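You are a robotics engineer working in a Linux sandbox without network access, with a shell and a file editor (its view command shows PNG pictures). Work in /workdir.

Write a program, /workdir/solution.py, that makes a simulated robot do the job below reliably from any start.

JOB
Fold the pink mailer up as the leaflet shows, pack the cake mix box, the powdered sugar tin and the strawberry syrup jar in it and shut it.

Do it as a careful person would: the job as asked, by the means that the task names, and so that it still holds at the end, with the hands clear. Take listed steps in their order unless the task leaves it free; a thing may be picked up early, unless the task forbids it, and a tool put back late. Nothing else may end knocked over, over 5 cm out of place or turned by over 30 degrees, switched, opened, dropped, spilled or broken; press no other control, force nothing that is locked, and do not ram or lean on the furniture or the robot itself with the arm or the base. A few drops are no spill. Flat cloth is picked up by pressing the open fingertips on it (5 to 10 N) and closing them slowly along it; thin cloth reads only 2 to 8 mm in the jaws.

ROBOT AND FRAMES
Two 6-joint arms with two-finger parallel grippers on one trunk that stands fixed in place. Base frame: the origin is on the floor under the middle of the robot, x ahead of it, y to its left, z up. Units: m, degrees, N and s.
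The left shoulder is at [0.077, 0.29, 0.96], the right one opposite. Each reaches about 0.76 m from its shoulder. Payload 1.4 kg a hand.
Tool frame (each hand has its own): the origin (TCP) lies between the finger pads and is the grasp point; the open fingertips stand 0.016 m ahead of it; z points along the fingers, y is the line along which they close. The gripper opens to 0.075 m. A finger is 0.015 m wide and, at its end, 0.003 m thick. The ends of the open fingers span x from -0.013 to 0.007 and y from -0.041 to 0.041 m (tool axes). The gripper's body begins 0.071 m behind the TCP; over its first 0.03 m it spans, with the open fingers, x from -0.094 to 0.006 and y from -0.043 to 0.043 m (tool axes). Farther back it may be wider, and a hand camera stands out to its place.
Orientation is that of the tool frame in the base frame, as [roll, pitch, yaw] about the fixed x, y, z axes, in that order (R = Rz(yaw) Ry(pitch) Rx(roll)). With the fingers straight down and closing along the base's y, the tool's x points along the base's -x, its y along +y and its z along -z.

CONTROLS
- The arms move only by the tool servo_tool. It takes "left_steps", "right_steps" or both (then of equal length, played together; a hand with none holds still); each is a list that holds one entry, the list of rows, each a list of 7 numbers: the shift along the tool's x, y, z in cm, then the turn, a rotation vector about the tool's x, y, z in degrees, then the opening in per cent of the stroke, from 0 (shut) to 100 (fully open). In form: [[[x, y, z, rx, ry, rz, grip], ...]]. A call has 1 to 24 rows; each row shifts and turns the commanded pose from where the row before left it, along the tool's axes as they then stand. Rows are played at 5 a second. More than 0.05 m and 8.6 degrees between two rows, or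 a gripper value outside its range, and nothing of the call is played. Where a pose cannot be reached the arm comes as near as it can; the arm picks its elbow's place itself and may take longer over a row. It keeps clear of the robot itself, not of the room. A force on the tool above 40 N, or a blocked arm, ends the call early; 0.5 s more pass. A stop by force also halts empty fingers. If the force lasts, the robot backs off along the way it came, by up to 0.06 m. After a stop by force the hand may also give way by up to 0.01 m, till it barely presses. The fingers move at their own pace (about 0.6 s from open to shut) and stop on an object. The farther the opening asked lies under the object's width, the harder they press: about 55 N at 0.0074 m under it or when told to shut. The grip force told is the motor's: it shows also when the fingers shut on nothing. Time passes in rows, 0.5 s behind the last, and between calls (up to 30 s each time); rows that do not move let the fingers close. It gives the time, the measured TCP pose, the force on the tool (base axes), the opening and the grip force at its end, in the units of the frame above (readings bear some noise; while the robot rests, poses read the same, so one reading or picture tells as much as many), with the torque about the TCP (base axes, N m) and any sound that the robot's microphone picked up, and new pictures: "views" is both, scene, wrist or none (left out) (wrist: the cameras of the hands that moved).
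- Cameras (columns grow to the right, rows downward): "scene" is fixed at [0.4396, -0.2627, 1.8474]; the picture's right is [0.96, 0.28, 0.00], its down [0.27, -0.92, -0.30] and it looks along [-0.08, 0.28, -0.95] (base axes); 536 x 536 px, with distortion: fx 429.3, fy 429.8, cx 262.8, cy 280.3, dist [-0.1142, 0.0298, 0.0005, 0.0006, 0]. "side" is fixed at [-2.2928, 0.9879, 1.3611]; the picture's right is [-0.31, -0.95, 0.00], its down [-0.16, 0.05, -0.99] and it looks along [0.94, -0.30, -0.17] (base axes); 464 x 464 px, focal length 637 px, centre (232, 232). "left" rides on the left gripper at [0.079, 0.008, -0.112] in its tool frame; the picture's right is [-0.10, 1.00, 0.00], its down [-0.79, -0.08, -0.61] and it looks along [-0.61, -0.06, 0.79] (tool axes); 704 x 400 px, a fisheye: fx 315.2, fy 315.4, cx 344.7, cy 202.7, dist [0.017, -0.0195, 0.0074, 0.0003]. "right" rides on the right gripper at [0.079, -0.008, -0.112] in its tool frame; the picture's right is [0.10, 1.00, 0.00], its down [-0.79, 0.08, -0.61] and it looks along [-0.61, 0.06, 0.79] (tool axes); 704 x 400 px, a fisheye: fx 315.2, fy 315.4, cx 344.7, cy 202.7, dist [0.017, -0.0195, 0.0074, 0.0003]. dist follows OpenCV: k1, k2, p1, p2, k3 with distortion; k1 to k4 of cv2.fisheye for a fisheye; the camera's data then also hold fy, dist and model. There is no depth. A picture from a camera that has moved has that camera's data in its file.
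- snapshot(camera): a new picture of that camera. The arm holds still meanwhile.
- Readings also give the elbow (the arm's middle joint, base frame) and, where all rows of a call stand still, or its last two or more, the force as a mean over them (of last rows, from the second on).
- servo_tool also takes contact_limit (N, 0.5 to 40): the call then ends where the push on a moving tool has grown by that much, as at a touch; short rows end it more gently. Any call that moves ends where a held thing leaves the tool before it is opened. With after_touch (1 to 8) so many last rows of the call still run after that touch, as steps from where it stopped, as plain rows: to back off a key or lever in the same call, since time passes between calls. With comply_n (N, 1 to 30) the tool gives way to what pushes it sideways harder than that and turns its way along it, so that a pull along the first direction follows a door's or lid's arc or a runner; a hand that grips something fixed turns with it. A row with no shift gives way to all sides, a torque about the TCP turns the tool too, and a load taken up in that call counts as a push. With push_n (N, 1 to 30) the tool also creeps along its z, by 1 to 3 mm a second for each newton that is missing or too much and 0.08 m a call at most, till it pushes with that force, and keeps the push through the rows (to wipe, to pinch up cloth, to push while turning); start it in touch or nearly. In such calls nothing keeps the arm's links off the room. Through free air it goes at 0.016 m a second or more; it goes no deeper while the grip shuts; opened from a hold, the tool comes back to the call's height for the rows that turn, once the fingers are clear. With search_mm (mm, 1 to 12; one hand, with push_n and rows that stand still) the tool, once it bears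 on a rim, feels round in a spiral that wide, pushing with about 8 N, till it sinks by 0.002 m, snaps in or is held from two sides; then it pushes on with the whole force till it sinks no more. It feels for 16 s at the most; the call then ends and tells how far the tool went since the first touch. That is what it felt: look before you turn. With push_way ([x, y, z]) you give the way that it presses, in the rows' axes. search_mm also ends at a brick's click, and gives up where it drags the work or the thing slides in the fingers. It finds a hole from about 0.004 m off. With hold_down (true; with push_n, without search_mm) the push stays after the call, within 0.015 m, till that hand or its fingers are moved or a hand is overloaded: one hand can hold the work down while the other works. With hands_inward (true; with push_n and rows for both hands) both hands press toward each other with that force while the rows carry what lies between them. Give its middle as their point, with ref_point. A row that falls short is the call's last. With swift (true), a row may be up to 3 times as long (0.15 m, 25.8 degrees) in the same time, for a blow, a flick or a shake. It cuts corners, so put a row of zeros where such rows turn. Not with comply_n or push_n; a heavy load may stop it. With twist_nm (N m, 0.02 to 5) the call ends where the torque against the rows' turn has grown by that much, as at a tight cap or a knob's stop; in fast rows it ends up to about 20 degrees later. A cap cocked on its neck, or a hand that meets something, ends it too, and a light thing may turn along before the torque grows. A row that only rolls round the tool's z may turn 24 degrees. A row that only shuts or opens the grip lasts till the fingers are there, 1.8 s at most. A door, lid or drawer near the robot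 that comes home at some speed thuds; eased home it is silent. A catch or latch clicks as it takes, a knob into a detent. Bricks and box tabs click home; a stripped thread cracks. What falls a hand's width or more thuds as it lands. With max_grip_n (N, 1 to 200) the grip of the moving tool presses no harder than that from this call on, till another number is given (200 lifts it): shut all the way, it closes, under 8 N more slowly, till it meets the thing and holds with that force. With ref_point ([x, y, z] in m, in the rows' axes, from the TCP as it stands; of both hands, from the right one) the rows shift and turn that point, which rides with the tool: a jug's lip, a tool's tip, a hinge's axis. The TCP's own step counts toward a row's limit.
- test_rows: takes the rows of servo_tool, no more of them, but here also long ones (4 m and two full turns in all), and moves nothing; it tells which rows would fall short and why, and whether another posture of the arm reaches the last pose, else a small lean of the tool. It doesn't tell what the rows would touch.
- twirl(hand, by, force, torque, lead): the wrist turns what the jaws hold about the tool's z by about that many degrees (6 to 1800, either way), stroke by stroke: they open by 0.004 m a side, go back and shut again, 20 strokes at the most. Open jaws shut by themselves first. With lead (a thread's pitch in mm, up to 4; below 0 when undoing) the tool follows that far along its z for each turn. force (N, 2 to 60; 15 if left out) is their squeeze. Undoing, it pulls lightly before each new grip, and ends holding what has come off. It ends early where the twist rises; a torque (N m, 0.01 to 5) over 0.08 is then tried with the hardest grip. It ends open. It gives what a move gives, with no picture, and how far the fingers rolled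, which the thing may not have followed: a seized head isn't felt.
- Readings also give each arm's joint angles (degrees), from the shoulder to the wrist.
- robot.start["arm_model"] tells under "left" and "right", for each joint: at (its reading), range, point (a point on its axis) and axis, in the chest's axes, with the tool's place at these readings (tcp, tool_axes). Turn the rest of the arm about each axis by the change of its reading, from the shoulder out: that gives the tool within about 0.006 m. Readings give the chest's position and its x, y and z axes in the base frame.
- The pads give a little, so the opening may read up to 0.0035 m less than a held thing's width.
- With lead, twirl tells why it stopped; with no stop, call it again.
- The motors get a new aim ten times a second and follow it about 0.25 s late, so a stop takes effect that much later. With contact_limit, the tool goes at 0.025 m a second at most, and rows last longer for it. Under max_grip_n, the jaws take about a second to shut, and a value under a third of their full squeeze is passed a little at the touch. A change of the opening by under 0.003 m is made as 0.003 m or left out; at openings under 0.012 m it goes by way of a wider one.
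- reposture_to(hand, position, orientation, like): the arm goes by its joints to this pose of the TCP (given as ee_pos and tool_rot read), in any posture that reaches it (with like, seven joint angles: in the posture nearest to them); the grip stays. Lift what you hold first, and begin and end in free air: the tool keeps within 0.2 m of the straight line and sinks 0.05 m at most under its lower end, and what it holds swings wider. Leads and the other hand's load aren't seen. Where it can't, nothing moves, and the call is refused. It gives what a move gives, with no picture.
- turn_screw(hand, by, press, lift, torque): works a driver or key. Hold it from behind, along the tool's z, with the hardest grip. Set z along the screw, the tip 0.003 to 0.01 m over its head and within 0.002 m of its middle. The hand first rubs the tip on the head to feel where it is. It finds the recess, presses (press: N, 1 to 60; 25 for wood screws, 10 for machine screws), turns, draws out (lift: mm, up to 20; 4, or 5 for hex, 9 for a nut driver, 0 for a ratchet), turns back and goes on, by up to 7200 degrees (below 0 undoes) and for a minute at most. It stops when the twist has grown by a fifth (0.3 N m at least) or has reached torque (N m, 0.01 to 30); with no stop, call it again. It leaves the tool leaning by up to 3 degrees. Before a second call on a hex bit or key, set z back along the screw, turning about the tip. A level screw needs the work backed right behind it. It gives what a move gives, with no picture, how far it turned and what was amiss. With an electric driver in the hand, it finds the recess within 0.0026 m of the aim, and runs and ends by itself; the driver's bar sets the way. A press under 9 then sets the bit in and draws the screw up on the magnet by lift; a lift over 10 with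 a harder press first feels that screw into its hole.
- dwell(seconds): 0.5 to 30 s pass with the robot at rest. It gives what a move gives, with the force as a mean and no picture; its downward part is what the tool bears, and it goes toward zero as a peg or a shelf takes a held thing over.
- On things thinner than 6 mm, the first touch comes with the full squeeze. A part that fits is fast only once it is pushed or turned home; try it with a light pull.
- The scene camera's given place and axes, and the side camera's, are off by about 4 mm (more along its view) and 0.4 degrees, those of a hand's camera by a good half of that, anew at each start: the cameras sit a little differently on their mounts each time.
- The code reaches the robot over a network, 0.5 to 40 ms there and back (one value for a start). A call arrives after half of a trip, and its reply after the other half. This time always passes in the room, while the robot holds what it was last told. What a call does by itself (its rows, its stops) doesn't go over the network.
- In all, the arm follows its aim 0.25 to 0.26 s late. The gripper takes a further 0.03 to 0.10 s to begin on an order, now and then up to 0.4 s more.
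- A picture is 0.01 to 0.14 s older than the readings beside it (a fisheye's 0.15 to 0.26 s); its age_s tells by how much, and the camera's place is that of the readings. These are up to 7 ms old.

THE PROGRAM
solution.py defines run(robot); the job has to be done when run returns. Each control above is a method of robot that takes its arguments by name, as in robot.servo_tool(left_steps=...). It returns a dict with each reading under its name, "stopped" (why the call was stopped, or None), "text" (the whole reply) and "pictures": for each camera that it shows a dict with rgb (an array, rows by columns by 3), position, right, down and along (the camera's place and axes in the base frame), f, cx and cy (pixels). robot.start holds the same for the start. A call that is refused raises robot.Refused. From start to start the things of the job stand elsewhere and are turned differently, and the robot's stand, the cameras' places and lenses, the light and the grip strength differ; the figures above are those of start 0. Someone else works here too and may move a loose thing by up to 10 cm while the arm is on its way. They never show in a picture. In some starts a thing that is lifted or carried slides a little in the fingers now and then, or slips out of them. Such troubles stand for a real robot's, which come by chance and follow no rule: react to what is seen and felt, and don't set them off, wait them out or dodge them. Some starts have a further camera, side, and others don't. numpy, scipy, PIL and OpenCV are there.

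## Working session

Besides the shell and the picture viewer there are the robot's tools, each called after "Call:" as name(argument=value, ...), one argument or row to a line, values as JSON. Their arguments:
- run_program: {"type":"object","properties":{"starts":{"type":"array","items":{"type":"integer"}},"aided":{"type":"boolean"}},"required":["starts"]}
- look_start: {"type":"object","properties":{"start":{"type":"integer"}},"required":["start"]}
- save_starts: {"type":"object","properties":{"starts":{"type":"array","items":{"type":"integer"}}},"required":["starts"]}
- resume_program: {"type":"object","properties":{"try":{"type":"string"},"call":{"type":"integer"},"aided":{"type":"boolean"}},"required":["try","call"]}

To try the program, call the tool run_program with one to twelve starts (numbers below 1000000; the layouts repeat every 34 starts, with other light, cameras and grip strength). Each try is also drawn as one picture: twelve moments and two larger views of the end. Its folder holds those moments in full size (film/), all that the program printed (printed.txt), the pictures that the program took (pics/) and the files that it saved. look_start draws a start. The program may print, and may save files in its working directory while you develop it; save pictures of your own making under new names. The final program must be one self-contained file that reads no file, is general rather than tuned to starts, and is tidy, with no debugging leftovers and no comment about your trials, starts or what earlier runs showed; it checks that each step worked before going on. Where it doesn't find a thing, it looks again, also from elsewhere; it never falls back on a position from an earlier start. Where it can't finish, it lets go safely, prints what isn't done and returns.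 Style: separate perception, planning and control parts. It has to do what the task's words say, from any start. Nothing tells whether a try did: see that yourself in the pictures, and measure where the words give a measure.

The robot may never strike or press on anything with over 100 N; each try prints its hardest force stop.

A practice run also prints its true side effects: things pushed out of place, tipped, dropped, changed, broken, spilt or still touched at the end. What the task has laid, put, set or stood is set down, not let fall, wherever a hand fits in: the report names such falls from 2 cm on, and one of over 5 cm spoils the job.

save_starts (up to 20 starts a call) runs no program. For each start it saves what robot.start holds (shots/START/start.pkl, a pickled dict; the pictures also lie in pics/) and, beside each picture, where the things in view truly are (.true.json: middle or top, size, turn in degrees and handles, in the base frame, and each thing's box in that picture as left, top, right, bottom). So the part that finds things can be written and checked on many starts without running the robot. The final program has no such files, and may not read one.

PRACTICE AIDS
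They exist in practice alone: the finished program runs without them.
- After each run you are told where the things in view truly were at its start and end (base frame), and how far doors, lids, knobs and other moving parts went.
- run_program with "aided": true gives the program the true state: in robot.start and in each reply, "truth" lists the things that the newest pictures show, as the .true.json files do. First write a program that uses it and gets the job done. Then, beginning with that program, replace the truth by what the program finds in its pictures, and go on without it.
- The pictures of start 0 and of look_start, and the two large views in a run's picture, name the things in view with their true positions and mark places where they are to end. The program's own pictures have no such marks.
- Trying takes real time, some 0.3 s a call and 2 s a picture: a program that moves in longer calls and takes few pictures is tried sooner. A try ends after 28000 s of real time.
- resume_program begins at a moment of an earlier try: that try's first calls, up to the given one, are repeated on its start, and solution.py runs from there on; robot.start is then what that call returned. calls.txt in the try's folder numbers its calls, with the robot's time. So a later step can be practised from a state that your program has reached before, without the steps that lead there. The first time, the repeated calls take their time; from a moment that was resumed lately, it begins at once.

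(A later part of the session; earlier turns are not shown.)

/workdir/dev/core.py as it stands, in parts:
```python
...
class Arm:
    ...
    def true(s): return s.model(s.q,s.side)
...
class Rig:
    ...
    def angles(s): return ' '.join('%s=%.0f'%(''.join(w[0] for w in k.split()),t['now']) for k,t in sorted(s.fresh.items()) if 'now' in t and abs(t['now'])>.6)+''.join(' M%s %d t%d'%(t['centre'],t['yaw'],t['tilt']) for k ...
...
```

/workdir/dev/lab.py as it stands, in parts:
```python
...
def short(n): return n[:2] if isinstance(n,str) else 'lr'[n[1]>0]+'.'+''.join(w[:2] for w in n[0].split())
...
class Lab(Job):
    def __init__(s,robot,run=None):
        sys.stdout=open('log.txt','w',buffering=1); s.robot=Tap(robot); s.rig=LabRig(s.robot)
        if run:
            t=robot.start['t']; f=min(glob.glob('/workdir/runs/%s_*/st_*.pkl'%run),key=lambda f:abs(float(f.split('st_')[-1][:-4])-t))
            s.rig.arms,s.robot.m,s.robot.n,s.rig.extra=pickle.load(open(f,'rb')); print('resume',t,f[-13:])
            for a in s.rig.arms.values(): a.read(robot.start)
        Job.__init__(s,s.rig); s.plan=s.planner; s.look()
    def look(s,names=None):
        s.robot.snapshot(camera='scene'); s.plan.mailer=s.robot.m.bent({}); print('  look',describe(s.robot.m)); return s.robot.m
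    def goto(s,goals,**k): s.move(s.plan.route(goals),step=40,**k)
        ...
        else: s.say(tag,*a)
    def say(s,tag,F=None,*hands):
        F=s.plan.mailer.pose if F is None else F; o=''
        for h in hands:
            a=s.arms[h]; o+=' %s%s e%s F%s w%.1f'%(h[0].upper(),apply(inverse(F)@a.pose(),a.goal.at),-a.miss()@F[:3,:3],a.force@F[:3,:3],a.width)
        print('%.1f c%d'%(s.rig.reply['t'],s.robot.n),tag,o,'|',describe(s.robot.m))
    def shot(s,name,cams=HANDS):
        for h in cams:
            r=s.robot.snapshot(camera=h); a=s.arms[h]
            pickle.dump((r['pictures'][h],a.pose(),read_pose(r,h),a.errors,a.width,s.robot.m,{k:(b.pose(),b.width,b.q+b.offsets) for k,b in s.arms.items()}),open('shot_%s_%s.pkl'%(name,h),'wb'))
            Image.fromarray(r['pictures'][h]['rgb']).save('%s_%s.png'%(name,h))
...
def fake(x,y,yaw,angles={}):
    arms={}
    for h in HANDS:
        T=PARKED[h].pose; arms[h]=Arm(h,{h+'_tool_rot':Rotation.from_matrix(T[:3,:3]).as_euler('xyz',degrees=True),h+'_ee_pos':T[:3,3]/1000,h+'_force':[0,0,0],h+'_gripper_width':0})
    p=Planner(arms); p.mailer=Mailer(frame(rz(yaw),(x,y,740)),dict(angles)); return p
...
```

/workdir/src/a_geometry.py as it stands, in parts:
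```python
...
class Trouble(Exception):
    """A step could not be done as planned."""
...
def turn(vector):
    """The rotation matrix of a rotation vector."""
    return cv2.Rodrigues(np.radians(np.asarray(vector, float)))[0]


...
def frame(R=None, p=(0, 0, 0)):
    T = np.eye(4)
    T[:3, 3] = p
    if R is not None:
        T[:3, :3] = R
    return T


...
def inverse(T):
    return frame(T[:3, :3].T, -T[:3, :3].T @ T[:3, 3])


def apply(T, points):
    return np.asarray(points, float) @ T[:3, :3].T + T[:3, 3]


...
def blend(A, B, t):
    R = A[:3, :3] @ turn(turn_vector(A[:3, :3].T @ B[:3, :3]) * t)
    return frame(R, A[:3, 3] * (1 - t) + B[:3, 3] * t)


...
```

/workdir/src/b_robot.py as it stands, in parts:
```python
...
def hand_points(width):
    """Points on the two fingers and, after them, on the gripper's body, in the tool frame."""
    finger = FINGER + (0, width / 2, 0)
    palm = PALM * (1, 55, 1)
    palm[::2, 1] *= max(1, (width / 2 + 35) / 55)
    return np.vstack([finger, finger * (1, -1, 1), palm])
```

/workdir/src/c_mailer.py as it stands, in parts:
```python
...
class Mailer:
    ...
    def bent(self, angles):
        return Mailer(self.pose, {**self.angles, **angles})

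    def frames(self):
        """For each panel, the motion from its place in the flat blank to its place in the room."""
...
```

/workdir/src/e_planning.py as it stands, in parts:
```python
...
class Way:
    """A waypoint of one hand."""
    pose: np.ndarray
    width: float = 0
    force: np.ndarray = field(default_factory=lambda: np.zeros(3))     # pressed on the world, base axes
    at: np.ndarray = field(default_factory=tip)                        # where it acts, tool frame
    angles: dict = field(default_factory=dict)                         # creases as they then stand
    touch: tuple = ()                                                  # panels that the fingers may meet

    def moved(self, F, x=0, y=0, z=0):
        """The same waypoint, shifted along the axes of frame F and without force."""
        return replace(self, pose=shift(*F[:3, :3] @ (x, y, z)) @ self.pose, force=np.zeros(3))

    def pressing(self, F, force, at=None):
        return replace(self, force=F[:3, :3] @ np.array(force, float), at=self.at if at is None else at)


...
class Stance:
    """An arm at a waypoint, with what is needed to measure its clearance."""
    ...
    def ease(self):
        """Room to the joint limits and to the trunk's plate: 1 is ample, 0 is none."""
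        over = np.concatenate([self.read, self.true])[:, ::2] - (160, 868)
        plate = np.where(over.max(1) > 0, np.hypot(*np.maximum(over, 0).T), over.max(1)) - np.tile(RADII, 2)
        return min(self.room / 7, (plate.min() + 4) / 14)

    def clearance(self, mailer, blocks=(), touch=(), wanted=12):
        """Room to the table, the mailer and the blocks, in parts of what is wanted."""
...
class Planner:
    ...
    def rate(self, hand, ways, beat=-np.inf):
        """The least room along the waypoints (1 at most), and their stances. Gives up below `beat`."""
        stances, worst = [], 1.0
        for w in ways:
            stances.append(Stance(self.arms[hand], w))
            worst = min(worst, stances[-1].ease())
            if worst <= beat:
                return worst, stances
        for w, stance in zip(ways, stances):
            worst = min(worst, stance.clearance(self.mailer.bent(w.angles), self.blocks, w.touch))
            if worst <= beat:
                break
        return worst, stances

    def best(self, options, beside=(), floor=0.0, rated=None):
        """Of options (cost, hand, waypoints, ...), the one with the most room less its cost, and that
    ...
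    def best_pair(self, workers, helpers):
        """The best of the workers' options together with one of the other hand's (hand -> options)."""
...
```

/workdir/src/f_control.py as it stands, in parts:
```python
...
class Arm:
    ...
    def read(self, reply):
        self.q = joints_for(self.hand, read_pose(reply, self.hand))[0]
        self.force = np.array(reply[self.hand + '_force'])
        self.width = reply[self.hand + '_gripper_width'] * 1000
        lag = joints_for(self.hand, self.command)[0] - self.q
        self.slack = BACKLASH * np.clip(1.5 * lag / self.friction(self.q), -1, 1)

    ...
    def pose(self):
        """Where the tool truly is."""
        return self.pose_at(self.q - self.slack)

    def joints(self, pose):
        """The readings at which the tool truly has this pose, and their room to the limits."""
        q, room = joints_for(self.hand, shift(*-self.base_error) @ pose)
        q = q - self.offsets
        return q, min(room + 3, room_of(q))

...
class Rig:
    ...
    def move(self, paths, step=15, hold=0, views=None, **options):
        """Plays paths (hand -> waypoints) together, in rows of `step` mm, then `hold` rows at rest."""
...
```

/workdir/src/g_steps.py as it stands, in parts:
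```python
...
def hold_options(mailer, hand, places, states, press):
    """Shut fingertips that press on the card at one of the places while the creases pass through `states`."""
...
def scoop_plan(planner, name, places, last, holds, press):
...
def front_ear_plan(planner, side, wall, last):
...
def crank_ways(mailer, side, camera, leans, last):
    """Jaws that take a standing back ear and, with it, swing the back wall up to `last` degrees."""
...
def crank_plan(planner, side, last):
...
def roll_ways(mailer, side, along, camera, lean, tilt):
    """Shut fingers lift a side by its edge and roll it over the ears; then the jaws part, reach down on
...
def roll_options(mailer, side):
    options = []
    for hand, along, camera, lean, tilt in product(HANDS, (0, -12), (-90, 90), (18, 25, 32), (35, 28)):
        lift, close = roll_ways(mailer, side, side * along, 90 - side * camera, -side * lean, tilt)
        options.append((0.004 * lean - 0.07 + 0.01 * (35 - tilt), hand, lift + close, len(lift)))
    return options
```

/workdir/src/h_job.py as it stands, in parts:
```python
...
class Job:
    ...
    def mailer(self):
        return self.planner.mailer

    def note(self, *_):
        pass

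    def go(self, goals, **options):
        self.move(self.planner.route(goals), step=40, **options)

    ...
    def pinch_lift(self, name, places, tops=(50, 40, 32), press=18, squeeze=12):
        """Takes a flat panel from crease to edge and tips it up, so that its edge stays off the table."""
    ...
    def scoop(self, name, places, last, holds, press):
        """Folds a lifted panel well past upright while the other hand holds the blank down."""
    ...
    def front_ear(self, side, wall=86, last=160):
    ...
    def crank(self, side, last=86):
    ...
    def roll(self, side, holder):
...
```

```bash
cd /workdir; cat >> dev/lab.py <<'E'
def why(p,hand,ways):
    """worst joint room, plate gap and nearest panel"""
    o=[]
    for i,w in enumerate(ways):
        st=Stance(p.arms[hand],w); q=np.degrees(p.arms[hand].joints(w.pose)[0]); m=p.mailer.bent(w.angles)
        c=st.clearance(m,p.blocks,w.touch,1); who=''
        if c<12:
            hp=hand_points(w.width); pts=np.vstack([apply(w.pose,hp),st.true[HAND_BALLS:]]); rad=np.r_[np.zeros(len(hp)),RADII[HAND_BALLS:]]; b=(1e9,'')
            for k,(n,F) in enumerate(m.frames().items()):
                l=apply(inverse(F),pts); g=np.linalg.norm(l-np.clip(l,*BOUNDS[k]),axis=1)-rad
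                if n in w.touch or (w.touch and F[2,2]>.99 and abs(F[2,3]-740)<10): g[:2*len(FINGER)]=1e9
                j=g.argmin(); b=min(b,(g[j],short(n)+':'+(str(hp[j].astype(int)).replace(' ',',') if j<len(hp) else 'B%d'%(j-len(hp)+HAND_BALLS))))
            who='%.0f'%c+(b[1] if b[0]-3<c+.5 else 'table')
        j=np.minimum(q-np.degrees(LOW),np.degrees(HIGH)-q).argmin()
        e=('j%d=%.0f/r%.0f'%(j,q[j],st.room) if st.room<7 else 'plate%.1f'%st.ease() if st.ease()<1 else '')
        if e or who: o.append('%d[%s %s]'%(i,e,who))
    return ' '.join(o)
E
cat > /tmp/t.py <<'E'
import sys; sys.path.insert(0,'/workdir/dev')
from lab import *
for P in [(355,132,-60),(380,80,-80)]:
    print(P); p=fake(*P,{'front':80,('inner',1):20,('inner',-1):20,('back ear',1):90,('back ear',-1):90,('front ear',1):85,('front ear',-1):85})
    for s,h in zip(SIDES,HANDS[::-1]):
        for l in((20,34),(20,40),(30,46)): print(s,l,why(p,h,crank_ways(p.mailer,s,-90,l,86)))
    p.mailer.angles['back']=86
    for c in(-90,90):
        a,b=roll_ways(p.mailer,-1,0,90+c,25,35); print(why(p,'left',a+b))
E
python3 /tmp/t.py
```

```text
(355, 132, -60)
1 (20, 34) 0[j2=-76/r-22 ] 1[j2=-76/r-13 ] 2[j2=-76/r-13 ] 3[j2=-65/r-0 ]
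1 (20, 40) 0[j2=-76/r-22 ] 1[j2=-76/r-13 ] 2[j2=-76/r-13 ] 8[ 7r.frea:[,,3,,-1,-38]]
1 (30, 46) 8[ 2r.frea:[,,3,,-1,-38]]
-1 (20, 34) 7[plate0.4 ] 8[plate-0.4 ]
-1 (20, 40) 7[plate0.1 ] 8[plate-0.7 7l.frea:[,,3,,,1,-38]]
-1 (30, 46) 6[plate0.8 ] 7[plate-0.2 ] 8[plate-0.9 2l.frea:[,,3,,,1,-38]]
0[plate-1.4 ] 1[plate-4.9 ] 2[plate-4.9 ] 3[plate-2.7 ] 4[plate0.2 ] 13[plate0.7 ] 14[plate0.4 ] 15[plate0.4 ] 16[plate0.2 ] 17[plate0.1 ]
0[j5=-127/r-9 ] 1[j5=-127/r-9 -9table] 2[j5=-135/r-17 -9table] 3[j5=-142/r-24 ] 4[j5=-165/r-47 ] 5[j5=152/r-34 ] 6[j5=128/r-10 ] 7[j5=116/r2 ] 11[plate0.8 ] 12[plate0.7 ] 13[plate0.7 ] 14[plate0.9 6fr:[-57,,19,-38]] 15[ 2fr:[-59,,15,-48]] 16[ -2fr:[-59,,10,-48]] 17[ -3fr:[-59,,,4,-48]]
(380, 80, -80)
1 (20, 34) 
1 (20, 40) 8[ 7r.frea:[,,3,,-1,-38]]
1 (30, 46) 8[ 2r.frea:[,,3,,-1,-38]]
-1 (20, 34) 
-1 (20, 40) 8[ 7l.frea:[,,3,,,1,-38]]
-1 (30, 46) 8[ 2l.frea:[,,3,,,1,-38]]
0[plate0.8 ] 1[plate0.8 ]
0[j5=-154/r-36 ] 1[j5=-154/r-36 -9table] 2[j5=-159/r-41 -9table] 3[j5=-163/r-45 ] 4[j5=-172/r-54 ] 5[j5=171/r-53 ] 6[j5=156/r-38 ] 7[j5=143/r-25 ] 8[j5=137/r-19 ] 9[j5=132/r-14 ] 10[j5=128/r-10 ] 11[j5=132/r-14 ] 12[j5=133/r-15 ] 13[j5=135/r-17 ] 14[j5=135/r-17 6fr:[-57,,19,-38]] 15[j5=136/r-18 2fr:[-59,,45,-48]] 16[j5=136/r-18 -2fr:[-59,,10,-48]] 17[j5=137/r-19 -3fr:[-59,,,4,-48]]
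```

```bash
cd /workdir; cat > /tmp/t.py <<'E'
import sys; sys.path.insert(0,'/workdir/dev')
from lab import *
from multiprocessing import Pool
def f(P):
    p=fake(*P,{'front':18,('inner',1):20,('inner',-1):20}); V=[scoop_plan(p,'front',(30,-30,60,-60),150,[(0,22),(35,22),(-35,22),(65,22),(-65,22)],22)[1]]
    p.mailer.angles.update({'front':80,('back ear',1):90,('back ear',-1):90})
    for s in SIDES: V.append(front_ear_plan(p,s,86,160)[1]); p.mailer.angles['front ear',s]=85
    for s in (-1,1):
        p.mailer.angles['back']=0; V.append(crank_plan(p,s,86)[1]); p.mailer.angles['back']=86; V.append(p.best(roll_options(p.mailer,-s))[1])
    d=''.join(str(min(9,int(np.ceil(v*9)))) if v>0 else '.' for v in V); return d[:3]+'/'+d[3:5]+'/'+d[5:]
X=(350,375,400);Y=(80,130,180);W=(-90,-80,-70,-60)
t=time.time(); R=Pool(2).map(f,[(x,y,w) for w in W for x in X for y in Y]); R=np.array(R).reshape(len(W),len(X),len(Y))
print('y',Y,time.time()-t)
for k,w in enumerate(W): print(w,' | '.join(' '.join(R[k,i]) for i in range(len(X))))
E
OMP_NUM_THREADS=1 python3 /tmp/t.py
```

```text
y (80, 130, 180) 125.37305879592896
-90 .88/29/29 .88/29/.9 .88/49/19 | 388/39/29 488/29/39 488/59/.9 | 788/69/19 888/59/19 788/59/29
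-80 .88/49/3. .88/29/5. .88/.9/.. | 788/59/45 788/69/35 788/59/15 | 788/49/59 788/69/29 788/69/29
-70 288/.9/3. 288/.9/1. 288/.9/4. | 788/29/2. 788/29/2. 788/59/4. | 788/39/2. 788/29/2. 788/49/..
-60 88./.9/5. 881/.9/3. 784/.9/1. | 888/29/3. 888/19/2. 778/29/.. | 888/29/3. 888/19/2. 478/19/..
```

```bash
cd /workdir; head -12 runs/024_start16/calls.txt | tr '\n' ';'; python3 - <<'E'
s=open('/workdir/src/e_planning.py').read()
s=s.replace("""fingers may meet
""","""fingers may meet
    carry: np.ndarray = field(default_factory=lambda: np.eye(4))       # how the mailer has then been moved
""").replace("            worst = min(worst, stance.clearance(self.mailer.bent(w.angles), self.blocks, w.touch))","            mailer = Mailer(w.carry @ self.mailer.pose, {**self.mailer.angles, **w.angles})\n            worst = min(worst, stance.clearance(mailer, self.blocks, w.touch))")
open('/workdir/src/e_planning.py','w').write(s)
s=open('/workdir/src/g_steps.py').read()
s+='''

def drag_plan(planner, target, press):
    """Both hands press on the base and slide the mailer to the target pose."""
    mailer = planner.mailer
    motions = [blend(mailer.pose, target, t) @ inverse(mailer.pose) for t in np.linspace(0, 1, 5)]
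    options = {}
    for hand, side in zip(HANDS, (-1, 1)):
        options[hand] = []
        for cost, _, (over, down) in hold_options(mailer, hand, [(side * 70, 0), (side * 45, 0), (side * 60, -30)], [], press):
            ways = [replace(down, pose=m @ down.pose, carry=m) for m in motions]
            options[hand].append((cost, hand, [over] + ways + [ways[-1].moved(target, z=45)]))
    first = []
    for _ in range(4):
        option = planner.best([o for o in options['right'] if all(o is not f for f in first)])[0]
        first += [option] if option else []
    return planner.best_pair(first, options)
'''
open('/workdir/src/g_steps.py','w').write(s)
s=open('/workdir/src/h_job.py').read()
s+='''
    def drag(self, target, press=9):
        options, value = drag_plan(self.planner, target, press)
        if not options:
            raise Trouble('the hands do not reach the base')
        paths, M = {hand: ways for _, hand, ways in options}, self.mailer.pose
        self.note('drag %.2f' % value, *[ways[1] for ways in paths.values()])
        self.go({hand: ways[0] for hand, ways in paths.items()})
        self.move({hand: [ways[1].moved(M, z=8), ways[1].moved(M), ways[1]] for hand, ways in paths.items()}, step=10)
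        for hand, ways in paths.items():
            along = ways[-2].pose[:3, 3] - ways[1].pose[:3, 3]
            pull = 0.3 * press * along / max(np.linalg.norm(along), 10)
            paths[hand] = [replace(w, force=w.force + pull) for w in ways[2:-1]] + [ways[-2], ways[-2].moved(M), ways[-1]]
        self.move(paths, step=10)
        self.mailer.pose = target
'''
open('/workdir/src/h_job.py','w').write(s)
E
cat > solution.py <<'E'
import sys; sys.path.insert(0,'/workdir/dev')
from lab import *
@guarded
def run(robot):
    j=Lab(robot,'024'); j.drag(frame(rz(-76),(385,110,740))); j.look()
    for s in SIDES:
        print(j.pinch_lift(('inner',s),(0,20,-20))); j.look()
    print(j.pinch_lift('front',(30,-30,60,-60))); j.look()
    j.scoop('front',(30,-30,60,-60),150,[(0,22),(35,22),(-35,22),(65,22),(-65,22)],22); j.look()
    for s in SIDES:
        print(j.pinch_lift(('back ear',s),(0,),press=15,squeeze=10)); j.look()
        j.scoop(('back ear',s),(0,),162,[(-30*s,80),(0,40),(-60*s,40),(60*s,0),(0,0)],12); j.look()
    j.shot('a')
    for s in SIDES: j.front_ear(s); j.look()
    j.shot('b')
    h=j.crank(-1); j.look(); j.roll(1,h); j.shot('c')
E
```

```text
1 0.1 s snapshot;2 3.5 s servo_tool;3 5.6 s servo_tool;4 8.6 s servo_tool;5 10.8 s servo_tool;6 14.5 s servo_tool;7 17.2 s servo_tool;8 17.5 s snapshot;9 19.7 s servo_tool;10 20.9 s servo_tool;11 21.6 s servo_tool;12 22.4 s servo_tool;
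```

Call:
resume_program(
  try="024_start16",
  call=7,
  aided=true,
)

```text
start 16: the program ran to its end; ended at 17 s after 1 calls; force stops 0; side effects: none; picture: runs/025_start16/film.png
truly, at the start (base frame, m): pink mailer middle [0.349, 0.125, 0.741], turned -63.0 degrees; cake mix box middle [0.541, -0.138, 0.766], turned 56.0 degrees; pink mailer inside top [0.353, 0.127, 0.743], turned -63.0 degrees; powdered sugar tin middle [0.604, -0.204, 0.766], turned 41.0 degrees; strawberry syrup jar middle [0.688, -0.231, 0.773], turned 53.0 degrees; pink mailer front wall middle [0.258, 0.078, 0.741], turned to 0.0 degrees (shut 90.0, open 0.0); pink mailer left outer wall middle [0.283, 0.254, 0.741], turned to 0.0 degrees (shut 90.0, open 0.0); pink mailer left front ear middle [0.197, 0.199, 0.741], turned to -0.0 degrees (shut 90.0, open 0.0); pink mailer back wall middle [0.441, 0.172, 0.741], turned to -0.0 degrees (shut 90.0, open 0.0); pink mailer right front ear middle [0.321, -0.042, 0.741], turned to -0.0 degrees (shut 90.0, open 0.0); pink mailer right outer wall middle [0.416, -0.004, 0.741], turned to 0.0 degrees (shut 90.0, open 0.0); pink mailer left wall top middle [0.265, 0.289, 0.741], turned to 0.0 degrees (shut 90.0, open 0.0); pink mailer left back ear middle [0.378, 0.292, 0.741], turned to 0.0 degrees (shut 90.0, open 0.0); pink mailer right wall top middle [0.434, -0.039, 0.741], turned to 0.0 degrees (shut 90.0, open 0.0); pink mailer right back ear middle [0.502, 0.052, 0.741], turned to 0.0 degrees (shut 90.0, open 0.0); pink mailer left inner wall middle [0.247, 0.324, 0.741], turned to 0.0 degrees (shut 90.0, open 0.0)
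truly, at the end (base frame, m): pink mailer middle [0.349, 0.125, 0.741], turned -63.0 degrees; cake mix box middle [0.541, -0.138, 0.766], turned 56.0 degrees; pink mailer inside top [0.353, 0.127, 0.743], turned -63.0 degrees; powdered sugar tin middle [0.604, -0.204, 0.766], turned 41.0 degrees; strawberry syrup jar middle [0.688, -0.231, 0.773], turned 53.0 degrees; pink mailer right inner wall middle [0.452, -0.074, 0.741], turned to 0.0 degrees (shut 90.0, open 0.0); pink mailer back wall middle [0.441, 0.172, 0.741], turned to -0.0 degrees (shut 90.0, open 0.0); pink mailer left back ear middle [0.378, 0.292, 0.741], turned to 0.0 degrees (shut 90.0, open 0.0); pink mailer right wall top middle [0.434, -0.039, 0.741], turned to 0.0 degrees (shut 90.0, open 0.0); pink mailer left lid wing middle [0.475, 0.33, 0.741], turned to 0.0 degrees (shut 90.0, open 0.0); pink mailer right outer wall middle [0.416, -0.004, 0.741], turned to 0.0 degrees (shut 90.0, open 0.0); pink mailer lid middle [0.531, 0.219, 0.741], turned to 0.0 degrees (shut 90.0, open 0.0); pink mailer right front ear middle [0.321, -0.042, 0.741], turned to -0.0 degrees (shut 90.0, open 0.0); pink mailer left outer wall middle [0.283, 0.254, 0.741], turned to 0.0 degrees (shut 90.0, open 0.0); pink mailer left wall top middle [0.265, 0.289, 0.741], turned to 0.0 degrees (shut 90.0, open 0.0); pink mailer right back ear middle [0.502, 0.052, 0.741], turned to 0.0 degrees (shut 90.0, open 0.0)
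truly, parts that move: pink mailer front wall turns from 90 (shut) to 0 (open) degrees: 0 at the start, 0 to 0 on the way, 0 at the end; pink mailer left outer wall turns from 90 (shut) to 0 (open) degrees: 0 at the start, 0 to 0 on the way, 0 at the end; pink mailer left front ear turns from 90 (shut) to 0 (open) degrees: -0 at the start, -0 to -0 on the way, -0 at the end; pink mailer back wall turns from 90 (shut) to 0 (open) degrees: -0 at the start, -0 to -0 on the way, -0 at the end; pink mailer right front ear turns from 90 (shut) to 0 (open) degrees: -0 at the start, -0 to -0 on the way, -0 at the end; pink mailer right outer wall turns from 90 (shut) to 0 (open) degrees: 0 at the start, 0 to 0 on the way, 0 at the end; pink mailer left wall top turns from 90 (shut) to 0 (open) degrees: 0 at the start, 0 to 0 on the way, 0 at the end; pink mailer left back ear turns from 90 (shut) to 0 (open) degrees: 0 at the start, 0 to 0 on the way, 0 at the end
```

```bash
/workdir/tools/log
```

```text
resume 17.2 6/st_17.2.pkl
  look M(349,125,-62.7) 
drag 0.91 [70  0  3] cam-62 lean[0 0] || [-70   0   4] cam-54 lean[-19 -11]
ses += [end.moved(np.eye(4), z=60), end.moved(end.pose, z=-50).moved(np.eye(4), z=110)]
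               ~~~~~~~~~^^^^^^^^^^^^^^^^^
  File "/workdir/src/e_planning.py", line 18, in moved
    return replace(self, pose=shift(*F[:3, :3] @ (x, y, z)) @ self.pose, force=np.zeros(3))
    return _replace(obj, **changes)
    changes[f.name] = getattr(self, f.name)
                      ~~~~~~~^^^^^^^^^^^^^^
AttributeError: 'Way' object has no attribute 'carry'
```

```bash
cd /workdir; python3 - <<'E'
s=open('/workdir/dev/lab.py').read()
s=s.replace("            for a in s.rig.arms.values(): a.read(robot.start)","""            if hasattr(robot,'mock'): robot.set(s.rig.arms); s.rig.reply=robot.start
            for a in s.rig.arms.values(): a.read(robot.start); a.goal=Way(**a.goal.__dict__)""")
s=s.replace("        s.robot.snapshot(camera='scene');","        if hasattr(s.robot.r,'mock') and s.plan.mailer: s.robot.m=s.plan.mailer\n        s.robot.snapshot(camera='scene');")
s=s.replace("sys.stdout=open('log.txt','w',buffering=1); s.robot","sys.stdout=sys.stdout if hasattr(robot,'mock') else open('log.txt','w',buffering=1); s.robot")
s=s.replace("    def say(s,tag,F=None,*hands):\n","    def say(s,tag,F=None,*hands):\n        if hasattr(s.robot.r,'mock'): return\n").replace("        for h in cams:\n","        for h in cams*(not hasattr(s.robot.r,'mock')):\n")
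open('/workdir/dev/lab.py','w').write(s)
E
cat > tools/dry.py <<'E'
"""dry run of solution.py on an ideal robot: dry.py TIME_OF_RESUME"""
import sys,os; sys.path[:0]=['/workdir/dev','/workdir']; os.makedirs('/tmp/dry',exist_ok=True); os.chdir('/tmp/dry')
from lab import *
class Mock:
    mock=1
    class Refused(Exception): pass
    def __init__(s): s.T={h:PARKED[h].pose for h in HANDS}; s.w={h:0 for h in HANDS}; s.t=float(sys.argv[1]); s.start=s.r()
    def set(s,arms): s.T={h:a.command for h,a in arms.items()}; s.start=s.r()
    def r(s):
        r={'t':s.t,'stopped':None,'text':'','pictures':{}}
        for h,T in s.T.items(): r.update({h+'_tool_rot':Rotation.from_matrix(T[:3,:3]).as_euler('xyz',degrees=True),h+'_ee_pos':T[:3,3]/1000,h+'_force':[0,0,0],h+'_gripper_width':s.w[h]})
        return r
    def snapshot(s,**k): return s.r()
    def servo_tool(s,**k):
        for h in HANDS:
            for row in k.get(h+'_steps',[[]])[0]:
                s.T[h]=s.T[h]@frame(turn(row[3:6]),np.array(row[:3])*10); s.w[h]=row[6]*.00075 if row[6] or k.get('max_grip_n',200)>13 else .064
                n=len(k[h+'_steps'][0])
        s.t+=.5+.2*n; return s.r()
Rig.settle=lambda *a,**k:None
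import solution; m=Mock(); solution.run(m); print('t',m.t)
E
python3 tools/dry.py 17.2
```

```text
resume 17.2 6/st_17.2.pkl
  look M(349,125,-62.7) 
drag 0.91 [70  0  3] cam-62 lean[0 0] || [-70   0   4] cam-54 lean[-19 -11]
  look M(385,110,-76.0) 
pinch ('inner', 1) 0.94 top 50 [191   0   5] cam-90 lean[  2 -15]
False
  look M(385,110,-76.0) 
pinch ('inner', -1) 1.00 top 50 [-191    0    3] cam-90 lean[-2  0]
False
  look M(385,110,-76.0) 
pinch front 0.90 top 50 [ 60 -71   5] cam180 lean[-15  -2]
False
  look M(385,110,-76.0) 
scoop front 0.70 [ -60 -138   -5] cam180 lean[  0 -15] || [65 22  4] cam-101 lean[21  7]
  look M(385,110,-76.0) fr=81
pinch ('back ear', 1) 0.52 top 50 [101 100   6] cam-91 lean[  2 -30]
False
  look M(385,110,-76.0) fr=81
scoop ('back ear', 1) 0.38 [166 100  -4] cam-94 lean[ 15 -30] || [-30  80   4] cam-40 lean[-15 -16]
  look M(385,110,-76.0) fr=81 r.baea=88
pinch ('back ear', -1) 0.94 top 50 [-101  100    5] cam-90 lean[ -2 -15]
False
  look M(385,110,-76.0) fr=81 r.baea=88
scoop ('back ear', -1) 0.86 [-166  100   -4] cam-90 lean[-15   0] || [ 0 40  4] cam-147 lean[ 13 -17]
  look M(385,110,-76.0) fr=81 l.baea=88 r.baea=88
front ear 1 0.83 [148 -95  43] cam175 lean[15 15] || [ 64 -47  46] cam-119 lean[15 15] || [-45 -70  45] cam179 lean[-15  -4]
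  look M(385,110,-76.0) fr=81 r.frea=87 l.baea=88 r.baea=88
front ear -1 0.82 [-148  -93   43] cam-27 lean[0 0] || [-65 -46  47] cam-90 lean[0 0] || [ 45 -70  45] cam2 lean[30 -4]
  look M(385,110,-76.0) fr=81 l.frea=87 r.frea=87 l.baea=88 r.baea=88
crank -1 0.43 [-105  112   43] cam-90 lean[  0 -20] || [-105   29   50] cam-90 lean[  0 -40] || [20 10  6] cam2 lean[ 38 -12]
  look M(385,110,-76.0) fr=81 l.frea=87 ba=86 r.frea=87 l.baea=90 r.baea=88
Traceback (most recent call last):
  File "/workdir/dev/lab.py", line 88, in run
    try: f(robot)
         ~^^^^^^^
  File "/workdir/solution.py", line 16, in run
    h=j.crank(-1); j.look(); j.roll(1,h); j.shot('c')
                             ~~~~~~^^^^^
  File "/workdir/src/h_job.py", line 142, in roll
    raise Trouble('the hands do not reach a side')
lab.Trouble: the hands do not reach a side

t 190.59999999999994
```

```bash
cd /workdir; cat >> dev/lab.py <<'E'
def why2(p,hand,ways,other):
    b=Stance(p.arms[OTHER[hand]],other); o=[]
    for i,w in enumerate(ways):
        a=Stance(p.arms[hand],w); g=np.minimum(cdist(a.read,b.read),cdist(a.true,b.true))-RADII[:,None]-RADII
        if g.min()<12: o.append('%d[%.0f %d-%d]'%(i,g.min(),*np.unravel_index(g.argmin(),g.shape)))
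    return ' '.join(o)
E
cat > /tmp/t.py <<'E'
import sys; sys.path.insert(0,'/workdir/dev')
from lab import *
for P in [(385,110,-76),(385,110,-90)]:
    print(P); p=fake(*P,{'front':80,('inner',1):20,('inner',-1):20,('back ear',1):90,('back ear',-1):90,('front ear',1):85,('front ear',-1):85})
    hw=crank_ways(p.mailer,-1,-90,(20,40),86)[-1]
    p.mailer.angles['back']=86
    for st in (20,0):
      p.mailer.angles['inner',1]=st
      for l in (18,25,32):
        a,b=roll_ways(p.mailer,1,0,180,-l,35); print(st,l,why(p,'right',a+b),'||',why2(p,'right',a+b,hw))
E
python3 /tmp/t.py
```

```text
(385, 110, -76)
20 18 10[ 8fl:B15] 11[ 7fl:B15] 12[ 5fl:B15] 13[ 4fl:B15] 14[ 3fl:B15] 15[ 2fl:B15] 16[ 2fl:B15] 17[ 2fl:B15] || 
20 25  || 10[12 15-15]
20 32  || 10[9 15-15]
0 18 1[ -22table] 2[ -22table] 10[ 8fl:B15] 11[ 7fl:B15] 12[ 5fl:B15] 13[ 4fl:B15] 14[ 3fl:B15] 15[ 2fl:B15] 16[ 2fl:B15] 17[ 2fl:B15] || 
0 25 1[ -20table] 2[ -20table] || 10[10 15-15]
0 32 1[ -27table] 2[ -27table] 3[ 8table] || 10[7 15-15]
(385, 110, -90)
20 18 14[ 12li:[-94,,,0,-62]] 15[ 11li:[-94,,,0,-62]] 16[ 11li:[-94,,13,-62]] 17[ 11li:[-94,,13,-62]] || 
20 25  || 10[8 15-15]
20 32  || 10[8 15-15]
0 18 1[ -22table] 2[ -22table] 14[ 12li:[-94,,,0,-62]] 15[ 11li:[-94,,,0,-62]] 16[ 11li:[-94,,13,-62]] 17[ 11li:[-94,,13,-62]] || 
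0 25 1[ -20table] 2[ -20table] || 10[7 15-15]
0 32 1[ -27table] 2[ -27table] 3[ 8table] || 10[7 15-15]
```

Call:
resume_program(
  try="024_start16",
  call=7,
  aided=true,
)

```text
start 16: the program ran to its end; ended at 17 s after 0 calls; force stops 0; side effects: none; picture: runs/026_start16/film.png
truly, at the start (base frame, m): pink mailer middle [0.349, 0.125, 0.741], turned -63.0 degrees; cake mix box middle [0.541, -0.138, 0.766], turned 56.0 degrees; pink mailer inside top [0.353, 0.127, 0.743], turned -63.0 degrees; powdered sugar tin middle [0.604, -0.204, 0.766], turned 41.0 degrees; strawberry syrup jar middle [0.688, -0.231, 0.773], turned 53.0 degrees; pink mailer front wall middle [0.258, 0.078, 0.741], turned to 0.0 degrees (shut 90.0, open 0.0); pink mailer left outer wall middle [0.283, 0.254, 0.741], turned to 0.0 degrees (shut 90.0, open 0.0); pink mailer left front ear middle [0.197, 0.199, 0.741], turned to -0.0 degrees (shut 90.0, open 0.0); pink mailer back wall middle [0.441, 0.172, 0.741], turned to -0.0 degrees (shut 90.0, open 0.0); pink mailer right front ear middle [0.321, -0.042, 0.741], turned to -0.0 degrees (shut 90.0, open 0.0); pink mailer right outer wall middle [0.416, -0.004, 0.741], turned to 0.0 degrees (shut 90.0, open 0.0); pink mailer left wall top middle [0.265, 0.289, 0.741], turned to 0.0 degrees (shut 90.0, open 0.0); pink mailer left back ear middle [0.378, 0.292, 0.741], turned to 0.0 degrees (shut 90.0, open 0.0); pink mailer right wall top middle [0.434, -0.039, 0.741], turned to 0.0 degrees (shut 90.0, open 0.0); pink mailer right back ear middle [0.502, 0.052, 0.741], turned to 0.0 degrees (shut 90.0, open 0.0); pink mailer left inner wall middle [0.247, 0.324, 0.741], turned to 0.0 degrees (shut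 90.0, open 0.0)
truly, at the end (base frame, m): pink mailer middle [0.349, 0.125, 0.741], turned -63.0 degrees; cake mix box middle [0.541, -0.138, 0.766], turned 56.0 degrees; pink mailer inside top [0.353, 0.127, 0.743], turned -63.0 degrees; powdered sugar tin middle [0.604, -0.204, 0.766], turned 41.0 degrees; strawberry syrup jar middle [0.688, -0.231, 0.773], turned 53.0 degrees; pink mailer right inner wall middle [0.452, -0.074, 0.741], turned to 0.0 degrees (shut 90.0, open 0.0); pink mailer back wall middle [0.441, 0.172, 0.741], turned to -0.0 degrees (shut 90.0, open 0.0); pink mailer left back ear middle [0.378, 0.292, 0.741], turned to 0.0 degrees (shut 90.0, open 0.0); pink mailer right wall top middle [0.434, -0.039, 0.741], turned to 0.0 degrees (shut 90.0, open 0.0); pink mailer left lid wing middle [0.475, 0.33, 0.741], turned to 0.0 degrees (shut 90.0, open 0.0); pink mailer lid middle [0.531, 0.219, 0.741], turned to 0.0 degrees (shut 90.0, open 0.0); pink mailer right outer wall middle [0.416, -0.004, 0.741], turned to 0.0 degrees (shut 90.0, open 0.0); pink mailer right front ear middle [0.321, -0.042, 0.741], turned to -0.0 degrees (shut 90.0, open 0.0); pink mailer left outer wall middle [0.283, 0.254, 0.741], turned to 0.0 degrees (shut 90.0, open 0.0); pink mailer left wall top middle [0.265, 0.289, 0.741], turned to 0.0 degrees (shut 90.0, open 0.0); pink mailer right back ear middle [0.502, 0.052, 0.741], turned to 0.0 degrees (shut 90.0, open 0.0)
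truly, parts that move: pink mailer front wall turns from 90 (shut) to 0 (open) degrees: 0 at the start, 0 to 0 on the way, 0 at the end; pink mailer left outer wall turns from 90 (shut) to 0 (open) degrees: 0 at the start, 0 to 0 on the way, 0 at the end; pink mailer left front ear turns from 90 (shut) to 0 (open) degrees: -0 at the start, -0 to -0 on the way, -0 at the end; pink mailer back wall turns from 90 (shut) to 0 (open) degrees: -0 at the start, -0 to -0 on the way, -0 at the end; pink mailer right front ear turns from 90 (shut) to 0 (open) degrees: -0 at the start, -0 to -0 on the way, -0 at the end; pink mailer right outer wall turns from 90 (shut) to 0 (open) degrees: 0 at the start, 0 to 0 on the way, 0 at the end; pink mailer left wall top turns from 90 (shut) to 0 (open) degrees: 0 at the start, 0 to 0 on the way, 0 at the end; pink mailer left back ear turns from 90 (shut) to 0 (open) degrees: 0 at the start, 0 to 0 on the way, 0 at the end
resume 17.2 6/st_17.2.pkl
Traceback (most recent call last):
  File "/workdir/dev/lab.py", line 88, in run
    try: f(robot)
         ~^^^^^^^
  File "solution.py", line 5, in run
    j=Lab(robot,'024'); j.drag(frame(rz(-76),(385,110,740))); j.look()
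  File "/workdir/dev/lab.py", line 49, in __init__
    if hasattr(robot,'mock'): robot.set(s.rig.arms); s.rig.reply=robot.start
                              ~~~~~~~~~^^^^^^^^^^^^
TypeError: Robot.__getattr__.<locals>.call() takes 0 positional arguments but 1 was given
```

```bash
/workdir/tools/log
```

```text
cat: /workdir/runs/026_start16/log.txt: No such file or directory
```

```bash
cd /workdir; sed -i "s/hasattr(robot,'mock')/hasattr(type(robot),'mock')/g; s/hasattr(s.robot.r,'mock')/hasattr(type(s.robot.r),'mock')/g" dev/lab.py
```

```text
(no output)
```

Call:
resume_program(
  try="024_start16",
  call=7,
  aided=true,
)

```text
start 16: the program ran to its end; ended at 191 s after 97 calls; force stops 0; side effects: none; picture: runs/027_start16/film.png
truly, at the start (base frame, m): pink mailer middle [0.349, 0.125, 0.741], turned -63.0 degrees; cake mix box middle [0.541, -0.138, 0.766], turned 56.0 degrees; pink mailer inside top [0.353, 0.127, 0.743], turned -63.0 degrees; powdered sugar tin middle [0.604, -0.204, 0.766], turned 41.0 degrees; strawberry syrup jar middle [0.688, -0.231, 0.773], turned 53.0 degrees; pink mailer front wall middle [0.258, 0.078, 0.741], turned to 0.0 degrees (shut 90.0, open 0.0); pink mailer left outer wall middle [0.283, 0.254, 0.741], turned to 0.0 degrees (shut 90.0, open 0.0); pink mailer left front ear middle [0.197, 0.199, 0.741], turned to -0.0 degrees (shut 90.0, open 0.0); pink mailer back wall middle [0.441, 0.172, 0.741], turned to -0.0 degrees (shut 90.0, open 0.0); pink mailer right front ear middle [0.321, -0.042, 0.741], turned to -0.0 degrees (shut 90.0, open 0.0); pink mailer right outer wall middle [0.416, -0.004, 0.741], turned to 0.0 degrees (shut 90.0, open 0.0); pink mailer left wall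 top middle [0.265, 0.289, 0.741], turned to 0.0 degrees (shut 90.0, open 0.0); pink mailer left back ear middle [0.378, 0.292, 0.741], turned to 0.0 degrees (shut 90.0, open 0.0); pink mailer right wall top middle [0.434, -0.039, 0.741], turned to 0.0 degrees (shut 90.0, open 0.0); pink mailer right back ear middle [0.502, 0.052, 0.741], turned to 0.0 degrees (shut 90.0, open 0.0); pink mailer left inner wall middle [0.247, 0.324, 0.741], turned to 0.0 degrees (shut 90.0, open 0.0)
truly, at the end (base frame, m): pink mailer middle [0.392, 0.112, 0.741], turned -75.0 degrees; cake mix box middle [0.553, -0.151, 0.766], turned 55.0 degrees; pink mailer inside top [0.396, 0.113, 0.743], turned -75.0 degrees; powdered sugar tin middle [0.615, -0.218, 0.766], turned 40.0 degrees; strawberry syrup jar middle [0.7, -0.245, 0.773], turned 52.0 degrees; pink mailer left back ear middle [0.464, 0.241, 0.772], turned to 86.2 degrees (shut 90.0, open 0.0); pink mailer back wall middle [0.492, 0.138, 0.741], turned to -0.0 degrees (shut 90.0, open 0.0); pink mailer front wall middle [0.319, 0.093, 0.777], turned to 75.9 degrees (shut 90.0, open 0.0); pink mailer right back ear middle [0.517, 0.036, 0.772], turned to 90.0 degrees (shut 90.0, open 0.0); pink mailer left outer wall middle [0.356, 0.252, 0.742], turned to 0.0 degrees (shut 90.0, open 0.0); pink mailer left lid wing middle [0.559, 0.284, 0.742], turned to 0.0 degrees (shut 90.0, open 0.0); pink mailer right outer wall middle [0.428, -0.029, 0.742], turned to 0.0 degrees (shut 90.0, open 0.0); pink mailer left wall top middle [0.346, 0.291, 0.742], turned to -0.3 degrees (shut 90.0, open 0.0); pink mailer left front ear middle [0.285, 0.224, 0.776], turned to -0.3 degrees (shut 90.0, open 0.0); pink mailer left inner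 wall middle [0.336, 0.327, 0.754], turned to 20.1 degrees (shut 90.0, open 0.0); pink mailer right front ear middle [0.353, -0.038, 0.776], turned to -0.3 degrees (shut 90.0, open 0.0)
truly, parts that move: pink mailer front wall turns from 90 (shut) to 0 (open) degrees: 0 at the start, 0 to 141.7 on the way, 75.9 at the end; pink mailer left outer wall turns from 90 (shut) to 0 (open) degrees: 0 at the start, 0 to 0.1 on the way, 0 at the end; pink mailer left front ear turns from 90 (shut) to 0 (open) degrees: -0 at the start, -13.7 to 0.1 on the way, -0.3 at the end; pink mailer back wall turns from 90 (shut) to 0 (open) degrees: -0 at the start, -0.1 to -0 on the way, -0 at the end; pink mailer right front ear turns from 90 (shut) to 0 (open) degrees: -0 at the start, -13.7 to -0 on the way, -0.3 at the end; pink mailer right outer wall turns from 90 (shut) to 0 (open) degrees: 0 at the start, 0 to 0 on the way, 0 at the end; pink mailer left wall top turns from 90 (shut) to 0 (open) degrees: 0 at the start, -0.3 to 0.7 on the way, -0.3 at the end; pink mailer left back ear turns from 90 (shut) to 0 (open) degrees: 0 at the start, 0 to 161.6 on the way, 86.2 at the end
```

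```bash
/workdir/tools/log
```

```text
resume 17.2 6/st_17.2.pkl
  look M(349,125,-62.7) 
drag 0.91 [70  0  3] cam-62 lean[0 0] || [-70   0   4] cam-54 lean[-19 -11]
  look M(372,115,-65.7) 
pinch ('inner', 1) 0.94 top 50 [191   0   5] cam-90 lean[  2 -15]
30.8 c14 above  R[-4.6 -2.4 10.3] e[-4.6  0.6 -3.2] F[-0.3 -0.1  0.2] w74.4 | M(372,115,-65.7) 
32.9 c15 down  R[ -7.5 -14.3  -3.3] e[-7.6  1.2 -7.4] F[ 1.2  3.  18.9] w74.4 | M(372,115,-65.7) 
38.5 c16 shut [ -7.1 -15.9  -3.3]  R[ -7.1 -17.7  -3.3] e[-7.2 -2.2 -7.5] F[ 1.5 -0.3 18.3] w53.6 | M(371,110,-64.8) 
42.3 c17 top  R[ -9.1   7.2 -24.4] e[ -9.1  15.5 -20.5] F[-1.   1.3  7.2] w0.0 | M(371,110,-64.9) 
False
  look M(368,108,-64.2) 
pinch ('inner', -1) 0.96 top 50 [-191   20    3] cam-90 lean[-2  0]
52.0 c25 above  L[-18.5  -3.4  11.6] e[ 1.5 -0.4 -0.4] F[ 1.5 -1.4  0.3] w74.8 | M(368,108,-64.3) 
54.2 c26 down  L[-14.4 -17.3   0.2] e[ 5.6 -1.8 -2.3] F[-1.8 -0.1 19.2] w74.8 | M(368,108,-64.3) 
59.7 c27 shut [-14.6  -8.9   0.5]  L[-14.6 -15.9   0.3] e[ 5.4 -0.4 -2.3] F[-0.4 -2.2 20.8] w64.0 | M(366,111,-64.4) 
63.1 c28 top  L[-14.8  -1.   -0.6] e[5.2 2.4 2.8] F[ 1.9 -0.2 14.9] w63.6 | M(364,111,-64.9) l.in=49
True
  look M(370,108,-64.4) l.in=20
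pinch front 1.00 top 50 [ 30 -72   3] cam180 lean[ 0 -2]
73.2 c34 above  L[30.4 -5.8 11. ] e[ 0.4 -0.8 -1. ] F[-1.5  0.4  1.5] w75.2 | M(370,108,-64.4) l.in=20
75.3 c35 down  L[ 30.1 -18.1   0.1] e[ 0.1 -0.6 -2.5] F[ 1.9  2.8 21.1] w74.4 | M(370,108,-64.4) l.in=20
80.8 c36 shut [30.2 -9.5  0.3]  L[ 30.1 -17.8   0. ] e[ 0.1 -0.4 -2.5] F[ 1.   1.5 19. ] w66.8 | M(367,107,-64.6) l.in=20
84.2 c37 top  L[30.5 -1.2 -2.4] e[0.5 2.8 0.9] F[-3.2 -1.9 14.1] w66.8 | M(368,107,-64.6) fr=49 l.in=20
True
  look M(372,110,-64.6) fr=17 l.in=20
scoop front 0.72 [  30 -136   13] cam-178 lean[ 15 -15] || [ 0 22  6] cam-96 lean[-40   1]
97.2 c44 above  R[ 30.5 -83.   20.8] e[ 0.5 -0.3 -0.7] F[-1.   1.5 -2.1] w44.0 L[-1.5 86.7 13.6] e[-1.5 -1.8 -1. ] F[-0.8 -1.2  2. ] w0.0 | M(372,110,-64.6) fr=17 l.in=20
100.8 c46 touch  R[ 32.2 -65.6  14.2] e[2.2 4.1 0.8] F[-0.  -4.3  0.9] w44.4 L[-7.2 81.2 -1.2] e[-7.2 -7.3 -6.8] F[ 1.6  0.6 21.1] w0.0 | M(372,110,-64.5) fr=20 l.in=20
102.3 c47 fold  R[ 30.3 -18.6  54.9] e[ 0.3  9.  -2. ] F[-0.2 -4.  -1.2] w32.8 L[-8.3 81.4 -1.5] e[-8.3 -7.1 -7.1] F[ 1.1  1.6 20.1] w0.0 | M(372,110,-64.6) fr=72 l.in=20
105.3 c48 fold  R[31.3 46.8 34.5] e[ 1.3 -2.6  2.7] F[-0.2 -6.2  8.3] w23.6 L[-8.  80.2 -1.7] e[-8.  -8.3 -7.3] F[ 1.1  1.6 20.7] w0.0 | M(372,110,-64.6) fr=142 l.frea=-14 r.frea=-14 l.in=20
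  look M(372,110,-64.6) fr=76 l.in=20
pinch ('back ear', 1) 0.88 top 50 [101 100   6] cam-91 lean[  2 -30]
115.7 c53 above  L[-0.2  2.6 15. ] e[-0.2 -1.4 -0. ] F[-0.2  3.1  0.1] w72.8 | M(372,110,-64.7) fr=76 l.in=20
117.6 c54 down  L[-2.4 -9.6  3.8] e[-2.5 -1.4 -1.8] F[ 1.  -0.2 17.4] w72.8 | M(372,110,-64.7) fr=76 l.in=20
123.2 c55 shut [-2.7  0.5  4.1]  L[-2.6 -8.7  3.7] e[-2.7 -0.6 -1.9] F[ 0.4 -1.3 19.6] w67.2 | M(372,109,-64.9) fr=76 l.in=20
127.7 c56 top  L[-11.5  24.9 -21.6] e[-11.4  16.4 -20. ] F[1.3 0.2 6.7] w4.8 | M(371,110,-65.4) fr=76 r.baea=4 l.in=20
False
  look M(391,112,-74.1) fr=76 r.baea=4 l.in=20
scoop ('back ear', 1) 0.79 [166 100   0] cam-94 lean[ 15 -30] || [-30  80   4] cam-41 lean[-16 -15]
139.5 c64 above  R[  2.6 -72.7   8.2] e[2.6 1.3 0.3] F[ 2.5 -0.8 -1.4] w44.8 L[-22.6 135.2  14.5] e[-2.6  0.2  1. ] F[-0.3  0.3  1.5] w0.0 | M(391,112,-74.2) fr=76 r.baea=4 l.in=20
142.2 c66 touch  R[  2.2 -58.7   1.6] e[2.2 2.3 1.7] F[-2.8 -2.7  1.5] w45.2 L[-27.1 137.5   0.8] e[-7.1  2.5 -3.7] F[ 0.  -0.2 14.5] w0.0 | M(391,112,-74.2) fr=76 r.baea=3 l.in=20
143.8 c67 fold  R[  3.6 -23.4  48. ] e[3.6 3.  2.3] F[ 0.6 -0.9 -1.9] w33.6 L[-26.4 138.    1. ] e[-6.4  3.  -3.5] F[-1.3  0.9 13.5] w0.0 | M(391,112,-74.2) fr=76 r.baea=65 l.in=20
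146.6 c68 fold  R[-2.1 48.2 13.2] e[-2.1  3.9 -4. ] F[-2.8 -1.8  1.6] w25.2 L[-26.5 138.1   1. ] e[-6.5  3.1 -3.5] F[-0.4  0.7 12.5] w0.0 | M(391,112,-74.2) fr=76 r.baea=169 l.in=20
  look M(391,112,-74.2) fr=76 r.baea=90 l.in=20
pinch ('back ear', -1) 0.94 top 50 [-101  100    5] cam-90 lean[ -2 -15]
157.1 c75 above  L[ 0.1  4.9 15.8] e[0.1 0.9 2.2] F[-1.6  0.  -0.7] w72.8 | M(391,112,-74.4) fr=76 r.baea=90 l.in=20
159.0 c76 down  L[ 7.5 -9.9  1.6] e[ 7.6 -1.7 -2.5] F[-1.4  1.8 15.1] w72.4 | M(391,112,-74.4) fr=76 r.baea=90 l.in=20
164.6 c77 shut [ 7.8 -3.6  1.7]  L[  7.7 -10.1   1.4] e[ 7.8 -1.9 -2.7] F[-0.6  0.6 16.8] w61.6 | M(390,116,-74.4) fr=76 r.baea=90 l.in=20
167.9 c78 top  L[ 7.9  4.  -2.3] e[7.8 0.  1.3] F[ 2.7 -1.1 11.7] w56.0 | M(387,117,-76.2) fr=76 l.baea=50 r.baea=90 l.in=20
True
  look M(392,112,-75.4) fr=76 l.baea=17 r.baea=90 l.in=20
scoop ('back ear', -1) 0.86 [-164  100   11] cam-90 lean[-15   0] || [ 0 40  4] cam-148 lean[ 13 -18]
180.3 c86 above  L[ -2.5 -71.2  19.3] e[-2.5  0.8 -0.2] F[-2.3  0.8  0.2] w43.2 R[67.4 96.9 11.1] e[ 7.4 -8.1 -2.4] F[ 0.3 -0.6  0.8] w0.0 | M(392,112,-75.5) fr=76 l.baea=17 r.baea=90 l.in=20
183.1 c88 touch  L[ -6.1 -57.7  12.1] e[-6.1  1.3  0.6] F[ 2.2 -2.8  1.3] w43.2 R[73.2 98.6 -2.5] e[13.2 -6.4 -7. ] F[ 0.   0.9 13.7] w0.0 | M(392,112,-75.5) fr=76 l.baea=17 r.baea=90 l.in=20
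184.6 c89 fold  L[ -2.9 -18.1  46.1] e[-2.9  0.5 -1.9] F[ 0.5  0.1 -0.4] w30.4 R[72.1 98.8 -2.2] e[12.1 -6.2 -6.7] F[-0.8  0.1 14. ] w0.0 | M(392,112,-75.6) fr=76 l.baea=70 r.baea=90 l.in=20
187.3 c90 fold  L[-0.6 46.1 15.7] e[-0.6  1.8 -1.5] F[ 2.4 -1.2  1.4] w25.6 R[72.4 99.1 -2.6] e[12.4 -5.9 -7.1] F[-0.1  0.4 13.2] w0.0 | M(392,112,-75.6) fr=76 l.baea=162 r.baea=90 l.in=20
  look M(392,112,-75.6) fr=76 l.baea=86 r.baea=90 l.in=20
ost recent call last):
  File "/workdir/dev/lab.py", line 88, in run
    try: f(robot)
         ~^^^^^^^
  File "solution.py", line 13, in run
    j.shot('a')
    ~~~~~~^^^^^
  File "/workdir/dev/lab.py", line 68, in shot
    pickle.dump((r['pictures'][h],a.pose(),read_pose(r,h),a.errors,a.width,s.robot.m,{k:(b.pose(),b.width,b.q+b.offsets) for k,b in s.arms.items()}),open('shot_%s_%s.pkl'%(name,h),'wb'))
                                           ~~~~~~~~~^^^^^
  File "/workdir/src/f_control.py", line 16, in read_pose
    R = Rotation.from_euler('xyz', reply[hand + '_tool_rot'], degrees=True).as_matrix()
                                   ~~~~~^^^^^^^^^^^^^^^^^^^^
KeyError: 'left_tool_rot'
```

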